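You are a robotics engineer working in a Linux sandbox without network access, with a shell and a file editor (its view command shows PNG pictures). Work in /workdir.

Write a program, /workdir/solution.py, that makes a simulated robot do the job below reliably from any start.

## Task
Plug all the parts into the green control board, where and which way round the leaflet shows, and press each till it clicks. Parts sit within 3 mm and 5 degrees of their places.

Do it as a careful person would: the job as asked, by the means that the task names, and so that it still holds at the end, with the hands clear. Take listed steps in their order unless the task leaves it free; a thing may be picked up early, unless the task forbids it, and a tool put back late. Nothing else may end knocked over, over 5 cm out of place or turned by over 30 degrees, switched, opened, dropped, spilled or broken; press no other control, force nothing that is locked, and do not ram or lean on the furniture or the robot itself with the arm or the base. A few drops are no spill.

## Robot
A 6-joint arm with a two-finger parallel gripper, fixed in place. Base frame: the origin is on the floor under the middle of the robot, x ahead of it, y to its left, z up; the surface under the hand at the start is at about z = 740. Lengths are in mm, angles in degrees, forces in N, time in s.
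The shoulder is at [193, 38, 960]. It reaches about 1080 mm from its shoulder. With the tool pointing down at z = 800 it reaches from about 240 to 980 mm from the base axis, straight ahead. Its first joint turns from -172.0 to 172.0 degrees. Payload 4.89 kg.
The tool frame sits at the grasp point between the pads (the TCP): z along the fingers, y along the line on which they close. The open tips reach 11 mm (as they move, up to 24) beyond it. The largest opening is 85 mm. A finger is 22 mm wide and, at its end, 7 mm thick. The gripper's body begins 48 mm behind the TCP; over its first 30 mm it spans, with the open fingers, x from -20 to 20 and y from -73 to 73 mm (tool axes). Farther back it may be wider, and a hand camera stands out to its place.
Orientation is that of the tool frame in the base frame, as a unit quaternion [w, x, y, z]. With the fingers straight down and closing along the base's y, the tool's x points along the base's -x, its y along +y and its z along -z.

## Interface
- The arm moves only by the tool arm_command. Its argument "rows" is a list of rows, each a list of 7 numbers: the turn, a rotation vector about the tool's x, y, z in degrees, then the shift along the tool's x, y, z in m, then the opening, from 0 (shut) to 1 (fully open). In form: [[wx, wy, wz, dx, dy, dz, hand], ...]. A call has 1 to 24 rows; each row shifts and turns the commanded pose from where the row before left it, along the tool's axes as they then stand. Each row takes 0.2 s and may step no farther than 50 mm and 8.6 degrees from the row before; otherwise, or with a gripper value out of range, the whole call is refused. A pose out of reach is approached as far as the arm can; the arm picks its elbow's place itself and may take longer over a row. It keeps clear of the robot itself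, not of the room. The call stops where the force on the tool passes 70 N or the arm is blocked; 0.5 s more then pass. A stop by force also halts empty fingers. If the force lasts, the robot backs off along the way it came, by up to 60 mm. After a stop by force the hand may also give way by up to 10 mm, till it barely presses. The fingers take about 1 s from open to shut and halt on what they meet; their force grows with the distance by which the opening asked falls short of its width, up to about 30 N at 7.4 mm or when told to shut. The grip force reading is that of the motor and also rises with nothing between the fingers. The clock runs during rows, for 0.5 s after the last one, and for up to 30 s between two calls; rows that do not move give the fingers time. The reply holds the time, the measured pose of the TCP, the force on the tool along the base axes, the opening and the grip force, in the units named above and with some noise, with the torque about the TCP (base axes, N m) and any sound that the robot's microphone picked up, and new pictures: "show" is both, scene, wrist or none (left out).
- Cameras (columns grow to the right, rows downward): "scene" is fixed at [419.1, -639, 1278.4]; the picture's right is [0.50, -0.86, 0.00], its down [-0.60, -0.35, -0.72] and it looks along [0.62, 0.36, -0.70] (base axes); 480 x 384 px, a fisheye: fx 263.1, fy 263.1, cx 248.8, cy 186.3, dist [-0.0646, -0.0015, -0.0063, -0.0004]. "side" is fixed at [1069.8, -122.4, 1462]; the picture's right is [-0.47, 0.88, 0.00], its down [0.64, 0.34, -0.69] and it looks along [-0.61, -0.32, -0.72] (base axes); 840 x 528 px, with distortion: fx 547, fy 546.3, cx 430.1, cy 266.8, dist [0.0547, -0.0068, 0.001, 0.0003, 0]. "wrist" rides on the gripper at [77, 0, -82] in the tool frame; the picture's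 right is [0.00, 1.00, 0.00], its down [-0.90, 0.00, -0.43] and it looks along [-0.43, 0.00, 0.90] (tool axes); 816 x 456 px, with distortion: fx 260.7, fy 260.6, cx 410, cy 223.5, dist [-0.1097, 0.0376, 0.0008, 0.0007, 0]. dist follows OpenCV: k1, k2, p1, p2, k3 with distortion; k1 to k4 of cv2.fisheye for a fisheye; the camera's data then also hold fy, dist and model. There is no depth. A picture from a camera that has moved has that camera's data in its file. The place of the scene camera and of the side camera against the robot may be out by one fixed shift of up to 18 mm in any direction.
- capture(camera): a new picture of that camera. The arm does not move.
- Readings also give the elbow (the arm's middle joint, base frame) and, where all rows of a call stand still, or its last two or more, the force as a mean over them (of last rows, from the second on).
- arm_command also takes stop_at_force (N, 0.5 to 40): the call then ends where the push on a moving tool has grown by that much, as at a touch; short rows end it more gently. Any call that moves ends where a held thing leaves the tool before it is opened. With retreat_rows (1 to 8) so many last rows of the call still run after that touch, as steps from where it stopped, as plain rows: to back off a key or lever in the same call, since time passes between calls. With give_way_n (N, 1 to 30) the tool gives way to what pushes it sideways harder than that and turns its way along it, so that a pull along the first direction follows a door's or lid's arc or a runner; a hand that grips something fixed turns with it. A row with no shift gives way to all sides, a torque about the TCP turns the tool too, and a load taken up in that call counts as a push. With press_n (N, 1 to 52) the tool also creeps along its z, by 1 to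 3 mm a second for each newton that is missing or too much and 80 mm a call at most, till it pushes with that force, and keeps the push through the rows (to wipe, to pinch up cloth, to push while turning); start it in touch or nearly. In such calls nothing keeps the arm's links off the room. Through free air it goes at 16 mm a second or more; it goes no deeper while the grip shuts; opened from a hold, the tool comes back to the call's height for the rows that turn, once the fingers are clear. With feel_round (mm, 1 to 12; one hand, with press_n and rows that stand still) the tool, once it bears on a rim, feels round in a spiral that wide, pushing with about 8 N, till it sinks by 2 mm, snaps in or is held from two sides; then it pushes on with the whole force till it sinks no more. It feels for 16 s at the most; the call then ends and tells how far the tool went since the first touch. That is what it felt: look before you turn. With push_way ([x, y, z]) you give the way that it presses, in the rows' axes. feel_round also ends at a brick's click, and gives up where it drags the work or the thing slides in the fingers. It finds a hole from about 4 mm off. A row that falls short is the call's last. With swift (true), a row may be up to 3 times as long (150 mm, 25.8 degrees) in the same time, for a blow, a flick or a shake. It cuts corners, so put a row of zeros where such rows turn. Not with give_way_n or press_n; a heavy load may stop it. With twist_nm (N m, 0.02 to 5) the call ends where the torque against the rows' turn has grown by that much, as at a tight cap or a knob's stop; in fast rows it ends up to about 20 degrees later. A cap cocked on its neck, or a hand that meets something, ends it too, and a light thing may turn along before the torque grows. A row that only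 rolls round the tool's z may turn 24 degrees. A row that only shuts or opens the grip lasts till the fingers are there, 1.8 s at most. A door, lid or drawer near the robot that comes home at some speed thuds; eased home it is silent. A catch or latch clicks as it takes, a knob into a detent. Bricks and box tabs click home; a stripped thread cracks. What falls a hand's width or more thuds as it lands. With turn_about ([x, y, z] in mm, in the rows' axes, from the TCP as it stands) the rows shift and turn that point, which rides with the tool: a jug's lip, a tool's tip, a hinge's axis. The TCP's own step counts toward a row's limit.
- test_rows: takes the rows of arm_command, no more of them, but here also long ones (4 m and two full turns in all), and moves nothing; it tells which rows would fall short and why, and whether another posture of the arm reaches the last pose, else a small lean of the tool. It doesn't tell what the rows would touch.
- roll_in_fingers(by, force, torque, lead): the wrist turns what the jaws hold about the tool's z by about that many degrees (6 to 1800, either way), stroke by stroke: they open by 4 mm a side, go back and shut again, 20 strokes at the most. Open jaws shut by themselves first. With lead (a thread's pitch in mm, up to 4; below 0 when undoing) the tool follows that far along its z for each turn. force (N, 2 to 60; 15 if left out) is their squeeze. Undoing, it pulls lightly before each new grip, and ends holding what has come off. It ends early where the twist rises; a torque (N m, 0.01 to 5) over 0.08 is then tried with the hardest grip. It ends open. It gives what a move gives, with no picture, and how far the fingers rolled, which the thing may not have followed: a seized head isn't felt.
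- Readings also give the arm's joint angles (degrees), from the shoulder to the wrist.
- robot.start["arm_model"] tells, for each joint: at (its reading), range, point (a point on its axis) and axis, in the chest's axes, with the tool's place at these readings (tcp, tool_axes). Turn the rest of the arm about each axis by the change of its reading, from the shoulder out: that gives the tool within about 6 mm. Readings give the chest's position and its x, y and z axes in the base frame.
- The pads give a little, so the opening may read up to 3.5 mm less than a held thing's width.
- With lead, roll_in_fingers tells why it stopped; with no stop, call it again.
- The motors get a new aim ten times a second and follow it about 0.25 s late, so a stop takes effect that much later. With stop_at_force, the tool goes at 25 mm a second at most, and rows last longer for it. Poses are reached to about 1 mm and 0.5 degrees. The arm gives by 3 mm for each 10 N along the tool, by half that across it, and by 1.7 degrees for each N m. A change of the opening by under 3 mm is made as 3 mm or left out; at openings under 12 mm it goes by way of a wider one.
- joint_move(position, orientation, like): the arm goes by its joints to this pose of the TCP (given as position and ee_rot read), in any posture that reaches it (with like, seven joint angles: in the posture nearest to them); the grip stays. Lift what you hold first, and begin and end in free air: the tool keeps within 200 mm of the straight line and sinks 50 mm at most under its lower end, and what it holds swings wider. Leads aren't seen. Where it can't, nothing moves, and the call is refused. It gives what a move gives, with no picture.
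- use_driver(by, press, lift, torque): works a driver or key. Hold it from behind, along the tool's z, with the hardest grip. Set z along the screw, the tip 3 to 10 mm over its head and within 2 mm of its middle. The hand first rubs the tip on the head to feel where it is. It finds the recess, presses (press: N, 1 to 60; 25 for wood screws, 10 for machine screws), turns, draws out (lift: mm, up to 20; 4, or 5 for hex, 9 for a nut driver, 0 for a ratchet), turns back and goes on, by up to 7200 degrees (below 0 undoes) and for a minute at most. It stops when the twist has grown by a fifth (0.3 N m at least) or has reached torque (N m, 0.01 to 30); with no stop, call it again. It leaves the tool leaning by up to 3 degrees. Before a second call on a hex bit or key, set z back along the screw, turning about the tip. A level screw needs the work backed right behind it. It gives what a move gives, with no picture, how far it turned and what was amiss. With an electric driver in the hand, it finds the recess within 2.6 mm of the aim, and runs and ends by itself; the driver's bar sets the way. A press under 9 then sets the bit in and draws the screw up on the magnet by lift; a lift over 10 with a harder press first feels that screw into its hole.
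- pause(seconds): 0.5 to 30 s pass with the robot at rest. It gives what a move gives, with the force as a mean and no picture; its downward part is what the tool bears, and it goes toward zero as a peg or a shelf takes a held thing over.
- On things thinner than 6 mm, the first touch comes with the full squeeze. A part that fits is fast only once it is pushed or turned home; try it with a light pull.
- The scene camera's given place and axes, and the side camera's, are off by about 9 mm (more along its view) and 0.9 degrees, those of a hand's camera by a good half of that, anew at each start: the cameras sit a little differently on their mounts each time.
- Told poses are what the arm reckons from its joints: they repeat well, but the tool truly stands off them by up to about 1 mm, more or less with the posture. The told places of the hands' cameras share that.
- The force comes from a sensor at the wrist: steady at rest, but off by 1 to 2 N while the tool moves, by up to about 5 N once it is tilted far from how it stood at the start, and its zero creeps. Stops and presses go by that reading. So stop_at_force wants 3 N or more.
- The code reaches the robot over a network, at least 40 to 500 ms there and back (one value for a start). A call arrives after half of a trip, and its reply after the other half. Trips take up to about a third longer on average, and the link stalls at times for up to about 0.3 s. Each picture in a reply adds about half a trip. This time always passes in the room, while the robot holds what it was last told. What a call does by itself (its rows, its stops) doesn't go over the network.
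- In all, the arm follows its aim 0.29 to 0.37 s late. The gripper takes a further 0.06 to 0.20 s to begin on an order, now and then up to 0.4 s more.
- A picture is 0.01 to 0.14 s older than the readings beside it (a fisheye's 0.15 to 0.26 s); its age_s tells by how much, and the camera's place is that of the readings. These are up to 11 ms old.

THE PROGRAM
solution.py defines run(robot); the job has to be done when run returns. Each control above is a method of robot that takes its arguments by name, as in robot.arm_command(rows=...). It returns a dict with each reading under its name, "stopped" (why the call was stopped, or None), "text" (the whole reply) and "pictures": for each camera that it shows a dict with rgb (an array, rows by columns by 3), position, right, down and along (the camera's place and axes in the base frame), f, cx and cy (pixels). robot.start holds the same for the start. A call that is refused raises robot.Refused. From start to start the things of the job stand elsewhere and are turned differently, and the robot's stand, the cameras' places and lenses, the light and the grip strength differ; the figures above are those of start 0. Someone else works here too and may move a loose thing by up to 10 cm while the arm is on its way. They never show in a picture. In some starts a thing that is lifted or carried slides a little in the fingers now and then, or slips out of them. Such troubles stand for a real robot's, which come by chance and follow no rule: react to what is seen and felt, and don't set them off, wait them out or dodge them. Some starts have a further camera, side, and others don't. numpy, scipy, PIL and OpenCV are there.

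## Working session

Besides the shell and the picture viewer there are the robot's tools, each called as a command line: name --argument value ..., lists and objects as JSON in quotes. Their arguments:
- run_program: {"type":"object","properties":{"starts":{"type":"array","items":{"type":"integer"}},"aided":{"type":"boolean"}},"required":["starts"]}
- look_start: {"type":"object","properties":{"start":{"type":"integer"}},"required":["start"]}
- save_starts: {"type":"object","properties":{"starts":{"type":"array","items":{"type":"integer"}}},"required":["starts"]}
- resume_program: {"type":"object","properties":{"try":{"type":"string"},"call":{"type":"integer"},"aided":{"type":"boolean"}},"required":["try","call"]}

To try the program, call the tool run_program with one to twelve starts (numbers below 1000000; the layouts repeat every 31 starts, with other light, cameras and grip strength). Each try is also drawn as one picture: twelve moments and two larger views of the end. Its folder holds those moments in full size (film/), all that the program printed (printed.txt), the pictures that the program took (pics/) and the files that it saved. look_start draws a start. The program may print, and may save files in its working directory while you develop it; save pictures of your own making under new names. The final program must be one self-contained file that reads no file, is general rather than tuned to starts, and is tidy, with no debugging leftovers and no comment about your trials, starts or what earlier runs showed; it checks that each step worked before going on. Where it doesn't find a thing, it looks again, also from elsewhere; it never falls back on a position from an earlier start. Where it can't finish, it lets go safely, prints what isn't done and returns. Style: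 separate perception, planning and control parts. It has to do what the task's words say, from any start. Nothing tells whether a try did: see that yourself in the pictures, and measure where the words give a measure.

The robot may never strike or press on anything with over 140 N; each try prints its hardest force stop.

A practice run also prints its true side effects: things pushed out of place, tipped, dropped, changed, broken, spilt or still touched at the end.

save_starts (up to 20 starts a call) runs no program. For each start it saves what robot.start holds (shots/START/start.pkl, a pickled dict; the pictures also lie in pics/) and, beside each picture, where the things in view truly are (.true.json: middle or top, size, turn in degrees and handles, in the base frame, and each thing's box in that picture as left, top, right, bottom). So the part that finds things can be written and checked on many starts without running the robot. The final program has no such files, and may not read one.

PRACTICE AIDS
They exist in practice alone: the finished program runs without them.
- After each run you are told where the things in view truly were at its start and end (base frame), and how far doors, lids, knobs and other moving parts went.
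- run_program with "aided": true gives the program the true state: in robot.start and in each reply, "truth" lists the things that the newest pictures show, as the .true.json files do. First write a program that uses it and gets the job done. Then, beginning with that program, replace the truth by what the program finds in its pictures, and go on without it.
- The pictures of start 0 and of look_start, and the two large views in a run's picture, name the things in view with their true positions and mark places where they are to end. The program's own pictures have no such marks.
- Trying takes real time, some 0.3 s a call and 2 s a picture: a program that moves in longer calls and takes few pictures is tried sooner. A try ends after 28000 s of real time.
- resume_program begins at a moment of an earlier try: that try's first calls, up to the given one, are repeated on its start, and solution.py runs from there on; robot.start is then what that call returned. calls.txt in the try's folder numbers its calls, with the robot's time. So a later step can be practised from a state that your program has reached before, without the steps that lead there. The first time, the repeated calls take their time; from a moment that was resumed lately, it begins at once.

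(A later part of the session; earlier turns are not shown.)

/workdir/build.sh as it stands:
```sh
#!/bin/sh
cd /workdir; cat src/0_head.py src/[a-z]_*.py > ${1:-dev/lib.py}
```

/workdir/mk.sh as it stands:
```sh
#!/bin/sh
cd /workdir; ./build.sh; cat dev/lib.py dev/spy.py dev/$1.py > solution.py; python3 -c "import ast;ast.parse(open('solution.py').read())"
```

View /workdir/pics/m.png

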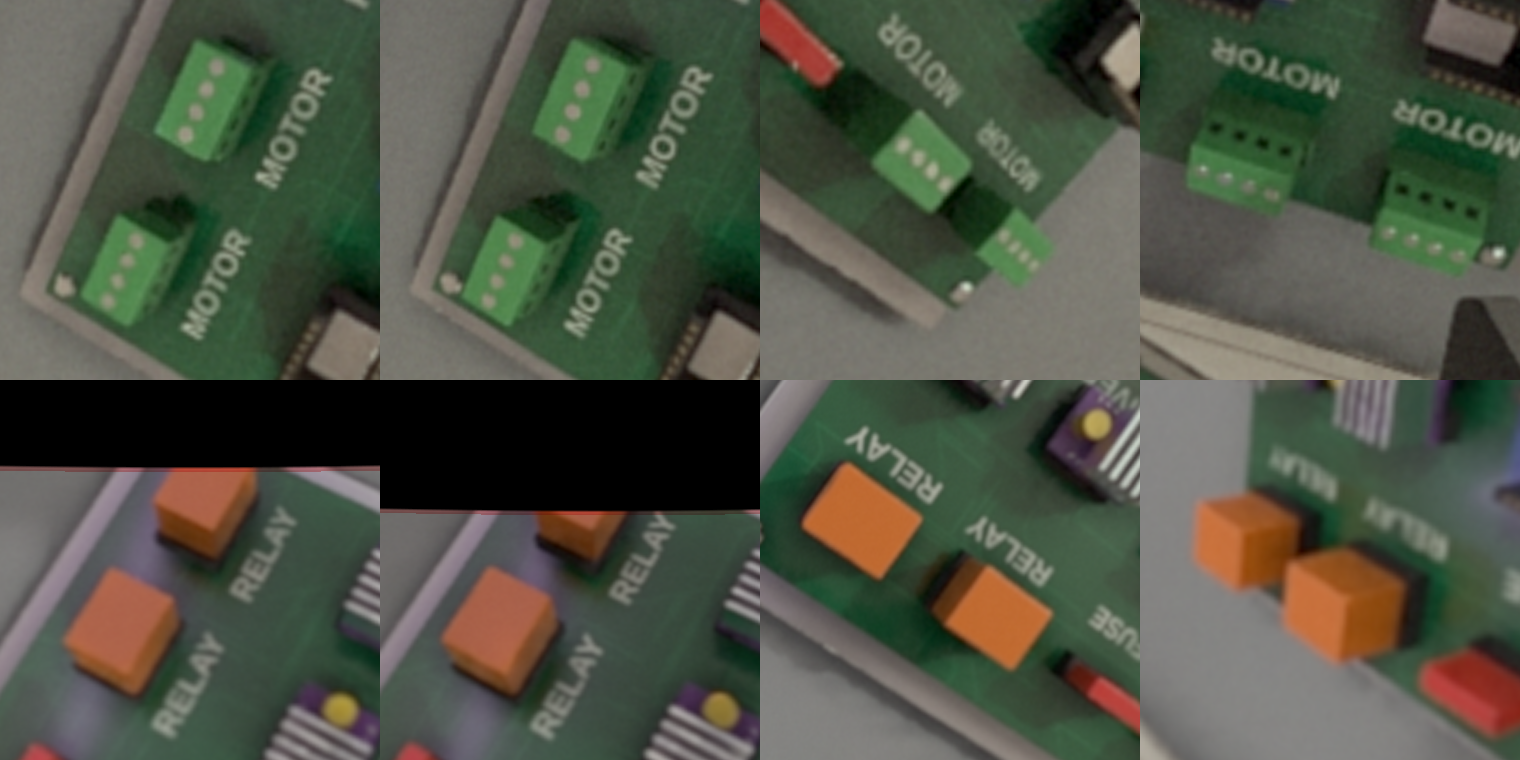

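```bash
cd /workdir && cp solution.py dev/final_030.py && cp -r src dev/src_030 && md5sum solution.py && cat dev/m_drop.py && ./mk.sh m_drop
```

```text
5e31b41c5125f228cdeae5cde244a1ee  solution.py
_fit = Fitter.fit
FAILS = [0]
def fit(self, kind):
    print('==', kind.name, 'call', self.arm.robot.n, 't', self.arm.reading['time_s'], 'loose', len(self.scene.loose), 'cpu', round(time.process_time() - T0))
    ok = _fit(self, kind)
    if not ok:
        print('FAILED', kind.name); FAILS[0] += 1
        if FAILS[0] > 1: raise SystemExit
    return ok
Fitter.fit = fit
RNG = [None]; DROPPED = set()
_arrive = Fitter.arrive
def arrive(self, station):
    arm = self.arm; rng = RNG[0]
    key = (arm.hold.kind.name, len(self.scene.seated))
    if key not in DROPPED and arm.hold.imprint:
        DROPPED.add(key)
        if rng.random() < 0.5:
            route = arm.navigator().route(arm.aim, hover_over(station.pose @ inverse(arm.hold.in_tool)))
            if route is not None:
                u = rng.random(); arm.travel(route[int(u * 120)])
                at = arm.tool @ arm.hold.in_tool
                print('DROP', arm.hold.kind.name, f'share {u:.2f} at', apply(inverse(self.scene.bench) @ at, arm.hold.kind.shape.middle), 'world', at[:3, 3], 'up', at[2, :3], 'call', arm.robot.n)
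                width, arm.hold, arm.slipped_at = arm.hold.width, None, arm.tool[:3, 3]
                arm.set_opening(width + 14); arm.follow([arm.aim] * 2)
                raise Trouble('dropped on purpose')
    return _arrive(self, station)
Fitter.arrive = arrive
_run = run
def run(robot):
    RNG[0] = np.random.default_rng(int(robot.start['pictures']['wrist']['rgb'].sum()))
    try: _run(Spy(robot))
    except SystemExit: print('GAVE UP')
    finally:
        print(' ' * 3000)
        dump(); print('DONE', len(LOG[-1]['seated']))
```

run_program --starts '[43,46,49,53,57,58]'

```text
start 43: the program ran to its end; ended at 1630 s after 751 calls; force stops 0; side effects: none; picture: runs/031_start43/film.png
truly, at the start (base frame, mm): carrier board middle [627.0, -482.0, 759.0], turned -178.0 degrees; processor module middle [826.0, -278.0, 749.0], turned 170.0 degrees; motor driver middle [490.0, -353.0, 751.0], turned 65.0 degrees; motor driver middle [411.0, -457.0, 751.0], turned -87.0 degrees; radio module middle [410.0, -581.0, 749.0], turned -24.0 degrees; relay middle [767.0, -283.0, 748.0], turned 93.0 degrees; relay middle [523.0, -603.0, 748.0], turned 115.0 degrees; terminal block middle [824.0, -451.0, 746.0], turned -101.0 degrees; terminal block middle [643.0, -604.0, 746.0], turned -100.0 degrees; blade fuse middle [472.0, -456.0, 743.0], turned -36.0 degrees; display module middle [821.0, -360.0, 749.0], turned -46.0 degrees; buzzer middle [508.0, -278.0, 749.0], turned -30.0 degrees; distance sensor middle [697.0, -285.0, 747.0], turned -87.0 degrees; speed knob middle [394.0, -417.0, 748.0], turned -18.0 degrees; parts holder middle [640.0, -356.0, 748.0], turned -180.0 degrees
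truly, at the end (base frame, mm): carrier board middle [626.0, -481.0, 759.0], turned -178.0 degrees; processor module middle [641.0, -481.0, 767.0], turned -178.0 degrees; motor driver middle [548.0, -484.0, 768.0], turned -178.0 degrees; motor driver middle [586.0, -483.0, 768.0], turned -178.0 degrees; radio module middle [700.0, -479.0, 771.0], turned -178.0 degrees; relay middle [586.0, -531.0, 769.0], turned -178.0 degrees; relay middle [550.0, -532.0, 769.0], turned -178.0 degrees; terminal block middle [704.0, -527.0, 768.0], turned 2.0 degrees; terminal block middle [664.0, -528.0, 768.0], turned 2.0 degrees; blade fuse middle [625.0, -529.0, 767.0], turned 2.0 degrees; display module middle [653.0, -436.0, 767.0], turned -178.0 degrees; buzzer middle [703.0, -433.0, 766.0], turned -94.0 degrees; distance sensor middle [555.0, -438.0, 772.0], turned -178.0 degrees; speed knob middle [603.0, -436.0, 774.0], turned 53.0 degrees; control board leaflet middle [553.0, -766.0, 873.0], turned 174.0 degrees; parts holder middle [640.0, -356.0, 748.0], turned 180.0 degrees
                                                                                                                                                                                                                                                                                                                                                                                                                                                                                                                                                                                                                                                                                                                                                                                                                                                                                                                                                                                                                                                                                                                                                                                                                                                                                                                                                            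                                                                                                                                                                                                                                                                                                                                                                                                                                                                                                                                                                                                                                                                                                                                                                                                                                                                                                                                                                                                                                                                                                                                                                                                            
mem MB 518
cpu 216
DONE 13

start 46: the program ran to its end; ended at 1623 s after 747 calls; force stops 0; side effects: none; picture: runs/031_start46/film.png
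truly, at the start (base frame, mm): carrier board middle [760.0, -482.0, 759.0], turned 180.0 degrees; processor module middle [916.0, -413.0, 749.0], turned 78.0 degrees; motor driver middle [505.0, -488.0, 751.0], turned -102.0 degrees; motor driver middle [712.0, -293.0, 751.0], turned -145.0 degrees; radio module middle [900.0, -322.0, 749.0], turned 76.0 degrees; relay middle [766.0, -631.0, 748.0], turned 14.0 degrees; relay middle [601.0, -565.0, 748.0], turned 92.0 degrees; terminal block middle [630.0, -621.0, 746.0], turned 140.0 degrees; terminal block middle [688.0, -606.0, 746.0], turned 100.0 degrees; blade fuse middle [561.0, -356.0, 743.0], turned 41.0 degrees; display module middle [780.0, -289.0, 749.0], turned 138.0 degrees; buzzer middle [951.0, -323.0, 749.0], turned -4.0 degrees; distance sensor middle [499.0, -345.0, 747.0], turned -65.0 degrees; speed knob middle [511.0, -428.0, 748.0], turned 73.0 degrees; red plug middle [280.0, -566.0, 766.0], turned 0.0 degrees; black plug middle [280.0, -526.0, 766.0], turned 0.0 degrees
truly, at the end (base frame, mm): carrier board middle [760.0, -482.0, 759.0], turned 180.0 degrees; processor module middle [774.0, -482.0, 767.0], turned 180.0 degrees; motor driver middle [720.0, -481.0, 768.0], turned -180.0 degrees; motor driver middle [682.0, -481.0, 768.0], turned 180.0 degrees; radio module middle [833.0, -482.0, 771.0], turned 180.0 degrees; relay middle [681.0, -529.0, 769.0], turned 0.0 degrees; relay middle [717.0, -529.0, 769.0], turned -1.0 degrees; terminal block middle [795.0, -530.0, 768.0], turned -179.0 degrees; terminal block middle [835.0, -530.0, 768.0], turned 0.0 degrees; blade fuse middle [756.0, -530.0, 767.0], turned 0.0 degrees; display module middle [788.0, -438.0, 767.0], turned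 179.0 degrees; buzzer middle [838.0, -436.0, 766.0], turned -75.0 degrees; distance sensor middle [690.0, -436.0, 772.0], turned 179.0 degrees; speed knob middle [738.0, -436.0, 774.0], turned -160.0 degrees; parts holder middle [740.0, -356.0, 748.0], turned 180.0 degrees; control board leaflet middle [724.0, -769.0, 873.0], turned -179.0 degrees
                                                                                                                                                                                                                                                                                                                                                                                                                                                                                                                                                                                                                                                                                                                                                                                                                                                                                                                                                                                                                                                                                                                                                                                                                                                                                                                                                                                                                                                                                                                                                                                                                                                                                                                                                                                                                                                                                                                                                                                                                                                                                                                                 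                                                                                                                                                                                                                                                                                                                                                                                                                                       
mem MB 488
cpu 237
DONE 13

start 49: the program ran to its end; ended at 1380 s after 743 calls; force stops 0; side effects: none; picture: runs/031_start49/film.png
truly, at the start (base frame, mm): carrier board middle [738.0, -503.0, 759.0], turned 174.0 degrees; processor module middle [904.0, -502.0, 749.0], turned -21.0 degrees; motor driver middle [591.0, -396.0, 751.0], turned 59.0 degrees; motor driver middle [582.0, -278.0, 751.0], turned 15.0 degrees; radio module middle [888.0, -353.0, 749.0], turned -6.0 degrees; relay middle [575.0, -481.0, 748.0], turned 106.0 degrees; relay middle [558.0, -330.0, 748.0], turned -158.0 degrees; terminal block middle [941.0, -456.0, 746.0], turned -159.0 degrees; terminal block middle [883.0, -295.0, 746.0], turned 161.0 degrees; blade fuse middle [516.0, -331.0, 743.0], turned 147.0 degrees; display module middle [972.0, -349.0, 749.0], turned 63.0 degrees; buzzer middle [928.0, -270.0, 749.0], turned -94.0 degrees; distance sensor middle [787.0, -296.0, 747.0], turned -117.0 degrees; speed knob middle [526.0, -620.0, 748.0], turned 48.0 degrees; yellow plug middle [280.0, -326.0, 766.0], turned 0.0 degrees; yellow lead middle [383.0, -346.0, 748.0]
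truly, at the end (base frame, mm): carrier board middle [738.0, -503.0, 759.0], turned 174.0 degrees; processor module middle [752.0, -504.0, 767.0], turned 174.0 degrees; motor driver middle [660.0, -494.0, 768.0], turned 174.0 degrees; motor driver middle [698.0, -498.0, 768.0], turned 174.0 degrees; radio module middle [811.0, -511.0, 771.0], turned 174.0 degrees; relay middle [655.0, -542.0, 769.0], turned -6.0 degrees; relay middle [691.0, -546.0, 769.0], turned -7.0 degrees; terminal block middle [808.0, -559.0, 768.0], turned -6.0 degrees; terminal block middle [768.0, -554.0, 768.0], turned -6.0 degrees; blade fuse middle [730.0, -550.0, 767.0], turned -6.0 degrees; display module middle [770.0, -462.0, 767.0], turned 174.0 degrees; buzzer middle [820.0, -465.0, 766.0], turned -161.0 degrees; distance sensor middle [673.0, -450.0, 772.0], turned 174.0 degrees; speed knob middle [721.0, -455.0, 774.0], turned 108.0 degrees; parts holder middle [740.0, -356.0, 748.0], turned -180.0 degrees; control board leaflet middle [720.0, -751.0, 873.0], turned -178.0 degrees
                                                                                                                                                                                                                                                                                                                                                                                                                                                                                                                                                                                                                                                                                                                                                                                                                                                                                                                                                                                                                                                                                                                                                                                                                                                                                                                                                                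                                                                                                                                                                                                                                                                                                                                                                                                                                                                                                                                                                                                                                                                                                                                                                                                                                                                                                                                                                                                                                                                                                                                                                                                        
mem MB 471
cpu 209
DONE 13

start 53: the program ran to its end; ended at 2013 s after 935 calls; force stops 0; side effects: none; picture: runs/031_start53/film.png
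truly, at the start (base frame, mm): carrier board middle [446.0, 640.0, 759.0], turned -90.0 degrees; processor module middle [242.0, 693.0, 749.0], turned -168.0 degrees; motor driver middle [567.0, 662.0, 751.0], turned -73.0 degrees; motor driver middle [353.0, 484.0, 751.0], turned -17.0 degrees; radio module middle [359.0, 792.0, 749.0], turned 161.0 degrees; relay middle [258.0, 783.0, 748.0], turned 0.0 degrees; relay middle [455.0, 415.0, 748.0], turned 77.0 degrees; terminal block middle [472.0, 846.0, 746.0], turned -114.0 degrees; terminal block middle [481.0, 468.0, 746.0], turned 20.0 degrees; blade fuse middle [492.0, 789.0, 743.0], turned 141.0 degrees; display module middle [234.0, 511.0, 749.0], turned 104.0 degrees; buzzer middle [251.0, 823.0, 749.0], turned 57.0 degrees; distance sensor middle [248.0, 614.0, 747.0], turned -140.0 degrees; speed knob middle [391.0, 427.0, 748.0], turned -86.0 degrees; parts holder middle [306.0, 640.0, 748.0], turned -90.0 degrees
truly, at the end (base frame, mm): carrier board middle [447.0, 639.0, 759.0], turned -90.0 degrees; processor module middle [446.0, 654.0, 767.0], turned -90.0 degrees; motor driver middle [447.0, 561.0, 768.0], turned -89.0 degrees; motor driver middle [447.0, 599.0, 768.0], turned -90.0 degrees; radio module middle [446.0, 713.0, 771.0], turned -90.0 degrees; relay middle [495.0, 561.0, 769.0], turned 92.0 degrees; relay middle [495.0, 597.0, 769.0], turned 90.0 degrees; terminal block middle [494.0, 715.0, 768.0], turned 90.0 degrees; terminal block middle [494.0, 675.0, 768.0], turned 90.0 degrees; blade fuse middle [495.0, 636.0, 767.0], turned 90.0 degrees; display module middle [402.0, 667.0, 767.0], turned -89.0 degrees; buzzer middle [400.0, 717.0, 766.0], turned 125.0 degrees; distance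 sensor middle [402.0, 569.0, 772.0], turned -92.0 degrees; speed knob middle [401.0, 617.0, 774.0], turned -20.0 degrees; parts holder middle [306.0, 640.0, 748.0], turned -90.0 degrees; control board leaflet middle [712.0, 599.0, 873.0], turned -96.0 degrees
                                                                                                                                                                                                                                                                                                                                                                                                                                                                                                                                                                                                                                                                                                                                                                                                                                                                                                                                                                                                                                                                                                                                                                                                                                                                                                                                                                                                                                                                                                                                                                                                                                                                                                                                                                                                                                                                                                                                                                                                                                                                                                                                                                                                                           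                                                                                                                                                                                                                                                                                                                                             
mem MB 477
cpu 262
DONE 13

start 57: the program ran to its end; ended at 2156 s after 887 calls; force stops 0; side effects: none; picture: runs/031_start57/film.png
truly, at the start (base frame, mm): carrier board middle [475.0, 589.0, 759.0], turned -89.0 degrees; processor module middle [413.0, 741.0, 749.0], turned 41.0 degrees; motor driver middle [285.0, 517.0, 751.0], turned 2.0 degrees; motor driver middle [335.0, 503.0, 751.0], turned -91.0 degrees; radio module middle [243.0, 806.0, 749.0], turned 120.0 degrees; relay middle [336.0, 399.0, 748.0], turned 63.0 degrees; relay middle [293.0, 457.0, 748.0], turned -157.0 degrees; terminal block middle [348.0, 646.0, 751.0], turned 52.0 degrees; terminal block middle [226.0, 682.0, 746.0], turned -116.0 degrees; blade fuse middle [363.0, 552.0, 743.0], turned 178.0 degrees; display module middle [285.0, 869.0, 749.0], turned -42.0 degrees; buzzer middle [441.0, 862.0, 749.0], turned 60.0 degrees; distance sensor middle [491.0, 420.0, 747.0], turned -28.0 degrees; speed knob middle [529.0, 822.0, 748.0], turned -1.0 degrees; red plug middle [556.0, 180.0, 766.0], turned 90.0 degrees; red plug middle [516.0, 180.0, 766.0], turned 90.0 degrees
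truly, at the end (base frame, mm): carrier board middle [474.0, 589.0, 759.0], turned -88.0 degrees; processor module middle [474.0, 604.0, 767.0], turned -88.0 degrees; motor driver middle [475.0, 549.0, 768.0], turned -88.0 degrees; motor driver middle [476.0, 511.0, 768.0], turned -89.0 degrees; radio module middle [472.0, 663.0, 771.0], turned -88.0 degrees; relay middle [523.0, 549.0, 769.0], turned 91.0 degrees; relay middle [524.0, 513.0, 769.0], turned 91.0 degrees; terminal block middle [520.0, 667.0, 768.0], turned 91.0 degrees; terminal block middle [521.0, 627.0, 768.0], turned 91.0 degrees; blade fuse middle [522.0, 588.0, 767.0], turned 92.0 degrees; display module middle [429.0, 616.0, 767.0], turned -89.0 degrees; buzzer middle [426.0, 666.0, 766.0], turned -44.0 degrees; distance sensor middle [431.0, 518.0, 772.0], turned -88.0 degrees; speed knob middle [429.0, 566.0, 774.0], turned 172.0 degrees; control board leaflet middle [718.0, 603.0, 873.0], turned -85.0 degrees; parts holder middle [325.0, 705.0, 748.0], turned -82.0 degrees
                                                                                                                                                                                                                                                                                                                                                                                                                                                                                                                                                                                                                                                                                                                                                                                                                                                                                                                                                                                                                                                                                                                                                                                                                                                                                                                                                                                   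                                                                                                                                                                                                                                                                                                                                                                                                                                                                                                                                                                                                                                                                                                                                                                                                                                                                                                                                                                                                                                                                                                                                                                                     
mem MB 543
cpu 337
DONE 13

start 58: the program ran to its end; ended at 1300 s after 653 calls; force stops 0; side effects: none; picture: runs/031_start58/film.png
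truly, at the start (base frame, mm): carrier board middle [772.0, -511.0, 759.0], turned -88.0 degrees; processor module middle [953.0, -377.0, 749.0], turned 72.0 degrees; motor driver middle [639.0, -315.0, 751.0], turned 141.0 degrees; motor driver middle [748.0, -278.0, 751.0], turned 24.0 degrees; radio module middle [646.0, -492.0, 749.0], turned 127.0 degrees; relay middle [809.0, -275.0, 748.0], turned 143.0 degrees; relay middle [596.0, -541.0, 748.0], turned 145.0 degrees; terminal block middle [947.0, -295.0, 746.0], turned -37.0 degrees; terminal block middle [890.0, -279.0, 746.0], turned -92.0 degrees; blade fuse middle [648.0, -437.0, 743.0], turned 6.0 degrees; display module middle [933.0, -495.0, 749.0], turned -134.0 degrees; buzzer middle [947.0, -555.0, 749.0], turned -103.0 degrees; distance sensor middle [573.0, -359.0, 747.0], turned -20.0 degrees; speed knob middle [565.0, -433.0, 748.0], turned -158.0 degrees; black plug middle [330.0, -486.0, 766.0], turned 0.0 degrees; blue plug middle [330.0, -446.0, 766.0], turned 0.0 degrees
truly, at the end (base frame, mm): carrier board middle [772.0, -511.0, 759.0], turned -88.0 degrees; processor module middle [771.0, -496.0, 767.0], turned -88.0 degrees; motor driver middle [773.0, -551.0, 768.0], turned -88.0 degrees; motor driver middle [775.0, -589.0, 768.0], turned -88.0 degrees; radio module middle [769.0, -437.0, 771.0], turned -88.0 degrees; relay middle [821.0, -551.0, 769.0], turned 92.0 degrees; relay middle [823.0, -587.0, 769.0], turned 92.0 degrees; terminal block middle [817.0, -433.0, 768.0], turned 92.0 degrees; terminal block middle [818.0, -473.0, 768.0], turned 92.0 degrees; blade fuse middle [820.0, -512.0, 767.0], turned 92.0 degrees; display module middle [727.0, -484.0, 767.0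], turned -88.0 degrees; buzzer middle [723.0, -435.0, 766.0], turned -86.0 degrees; distance sensor middle [729.0, -582.0, 772.0], turned -88.0 degrees; speed knob middle [727.0, -535.0, 774.0], turned 111.0 degrees; control board leaflet middle [749.0, -766.0, 873.0], turned 172.0 degrees; parts holder middle [790.0, -356.0, 748.0], turned -180.0 degrees
                                                                                                                                                                                                                                                                                                                                                                                                                                                                                                                                                                                                                                                                                                                                                                                                                                                                                                                                                                                                                                                                                                                                                                                                                                                                                                                                                                                                                                                                                                                                                                                                                                                                                                                                                                                                                                                                                                                                                                                                                                                                                                                         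                                                                                                                                                                                                                                                                                                                                                                                                                                               
mem MB 459
cpu 167
DONE 13
```

```bash
cd /workdir && cp dev/final_030.py solution.py && md5sum solution.py && wc -l solution.py && python3 -m py_compile solution.py && cat dev/t52.py && grep -n "truth\|open(\|pickle\|imwrite\|np.save\|np.load" solution.py
```

```text
5e31b41c5125f228cdeae5cde244a1ee  solution.py
2722 solution.py
import numpy as np
# board x y yaw; then cpu, driver x2, radio, relay x2, terminal x2, fuse, display, buzzer, sensor, knob: x y z yaw
D={
80:"738 -503 174;752 -504 767 174;698 -498 768 173;660 -494 768 174;811 -511 771 174;691 -546 769 -7;655 -542 769 -6;768 -554 768 -6;808 -559 768 -7;730 -550 767 -6;770 -462 767 174;820 -465 766 0;673 -450 772 173;721 -455 774 0",
81:"481 -545 -177;496 -544 767 -177;403 -548 768 -177;441 -546 768 -177;555 -541 771 -178;442 -594 769 -178;406 -596 769 3;559 -589 768 2;519 -591 768 3;481 -593 767 3;507 -499 767 -177;557 -495 766 0;409 -502 772 -178;457 -500 774 0",
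82:"745 -110 -90;746 -96 767 -90;745 -188 768 -90;745 -150 768 -90;746 -36 771 -91;793 -153 769 90;793 -189 769 90;794 -35 768 90;794 -75 768 89;793 -114 767 90;702 -82 767 -90;700 -32 766 0;700 -180 772 -90;699 -132 774 0",
83:"724 -480 -179;739 -480 767 -179;646 -482 768 -179;684 -481 768 -179;798 -478 771 -179;683 -529 769 1;647 -530 769 1;801 -526 768 1;761 -527 768 1;722 -528 767 1;751 -435 767 -179;801 -432 766 0;653 -436 772 -179;701 -435 774 0",
84:"446 640 -90;446 655 767 -90;446 600 768 -90;446 562 768 -90;446 714 771 -90;494 598 769 90;494 562 769 90;494 676 768 90;494 716 768 90;494 637 767 90;402 668 767 -90;400 718 766 0;400 570 772 -90;400 618 774 0",
85:"751 -526 -177;766 -525 767 -177;674 -531 768 -177;711 -529 768 -177;825 -522 771 -177;712 -577 769 3;676 -579 769 3;830 -570 768 3;790 -572 768 3;751 -574 767 3;777 -481 767 -177;827 -476 766 0;679 -485 772 -177;727 -482 774 0",
86:"634 -529 176;649 -530 767 176;594 -527 768 176;556 -524 768 176;708 -534 771 176;553 -572 769 -4;589 -574 769 -4;706 -582 768 -4;667 -580 768 176;628 -577 767 -4;665 -487 767 176;715 -489 766 0;567 -479 772 176;615 -482 774 0",
87:"582 -492 -177;597 -491 767 -177;543 -494 768 -177;505 -496 768 -177;656 -487 771 -176;507 -544 769 3;543 -542 769 3;621 -538 768 4;661 -535 768 3;582 -540 767 4;608 -446 767 -177;658 -441 766 0;510 -450 772 -176;558 -447 774 0",
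88:"475 589 -89;474 603 767 -89;476 511 768 -89;475 549 768 -89;473 663 771 -89;523 548 769 91;524 512 769 91;521 666 768 -89;522 626 768 91;522 587 767 91;430 616 767 -89;427 666 766 0;431 518 772 -89;429 566 774 0",
89:"772 -511 -88;771 -496 767 -88;773 -551 768 -88;775 -589 768 -88;769 -437 771 -88;823 -587 769 92;821 -551 769 93;817 -433 768 93;819 -473 768 -88;820 -512 767 92;727 -485 767 -88;723 -435 766 0;729 -583 772 -88;727 -535 774 0",
90:"442 628 -95;443 643 767 -94;436 550 768 -95;439 588 768 -95;448 702 771 -94;484 546 769 86;486 582 769 85;496 700 768 85;493 660 768 85;489 621 767 86;400 659 767 -95;402 709 766 0;391 562 772 -94;394 610 774 0",
91:"640 -595 180;654 -595 767 180;562 -595 768 180;600 -595 768 180;714 -595 771 179;562 -643 769 0;598 -643 769 -1;716 -643 768 0;676 -643 768 0;637 -643 767 0;668 -551 767 180;718 -549 766 0;570 -550 772 180;618 -549 774 0"}
S=[([(-14,0)],767,360),([(40,0),(78,0)],768,360),([(40,0),(78,0)],768,360),([(-74,0)],771,360),*[([(42,48),(78,48)],769,180)]*2,*[([(-76,48),(-36,48)],768,180)]*2,([(3,48)],767,180),([(-28,-44)],767,360),([(-78,-46)],766,0),([(70,-46)],772,360),([(22,-46)],774,0)]
for s,t in D.items():
    r=[np.array(x.split(),float) for x in t.split(';')];b=r[0];a=np.radians(b[2]);R=np.array([[np.cos(a),-np.sin(a)],[np.sin(a),np.cos(a)]])
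    d=[min(np.linalg.norm(np.r_[(p[:2]-b[:2])@R-q,p[2]-z]) for q in seats) for p,(seats,z,m) in zip(r[1:],S)]
    an=[abs((p[3]-b[2]+m/2)%m-m/2) for p,(seats,z,m) in zip(r[1:],S) if m]
    print(s,'worst offset %.1f mm, worst angle %.0f'%(max(d),max(an)))
540:    def is_open(self, points):
813:    counted = scene.is_open(points)
1154:    seen &= scene.is_open(points) & (norm(points - view.origin, axis=-1) < view.lens.focal[0] / 0.5)
2260:        grid, spots, visited = grid[scene.is_open(grid)], [], []
```

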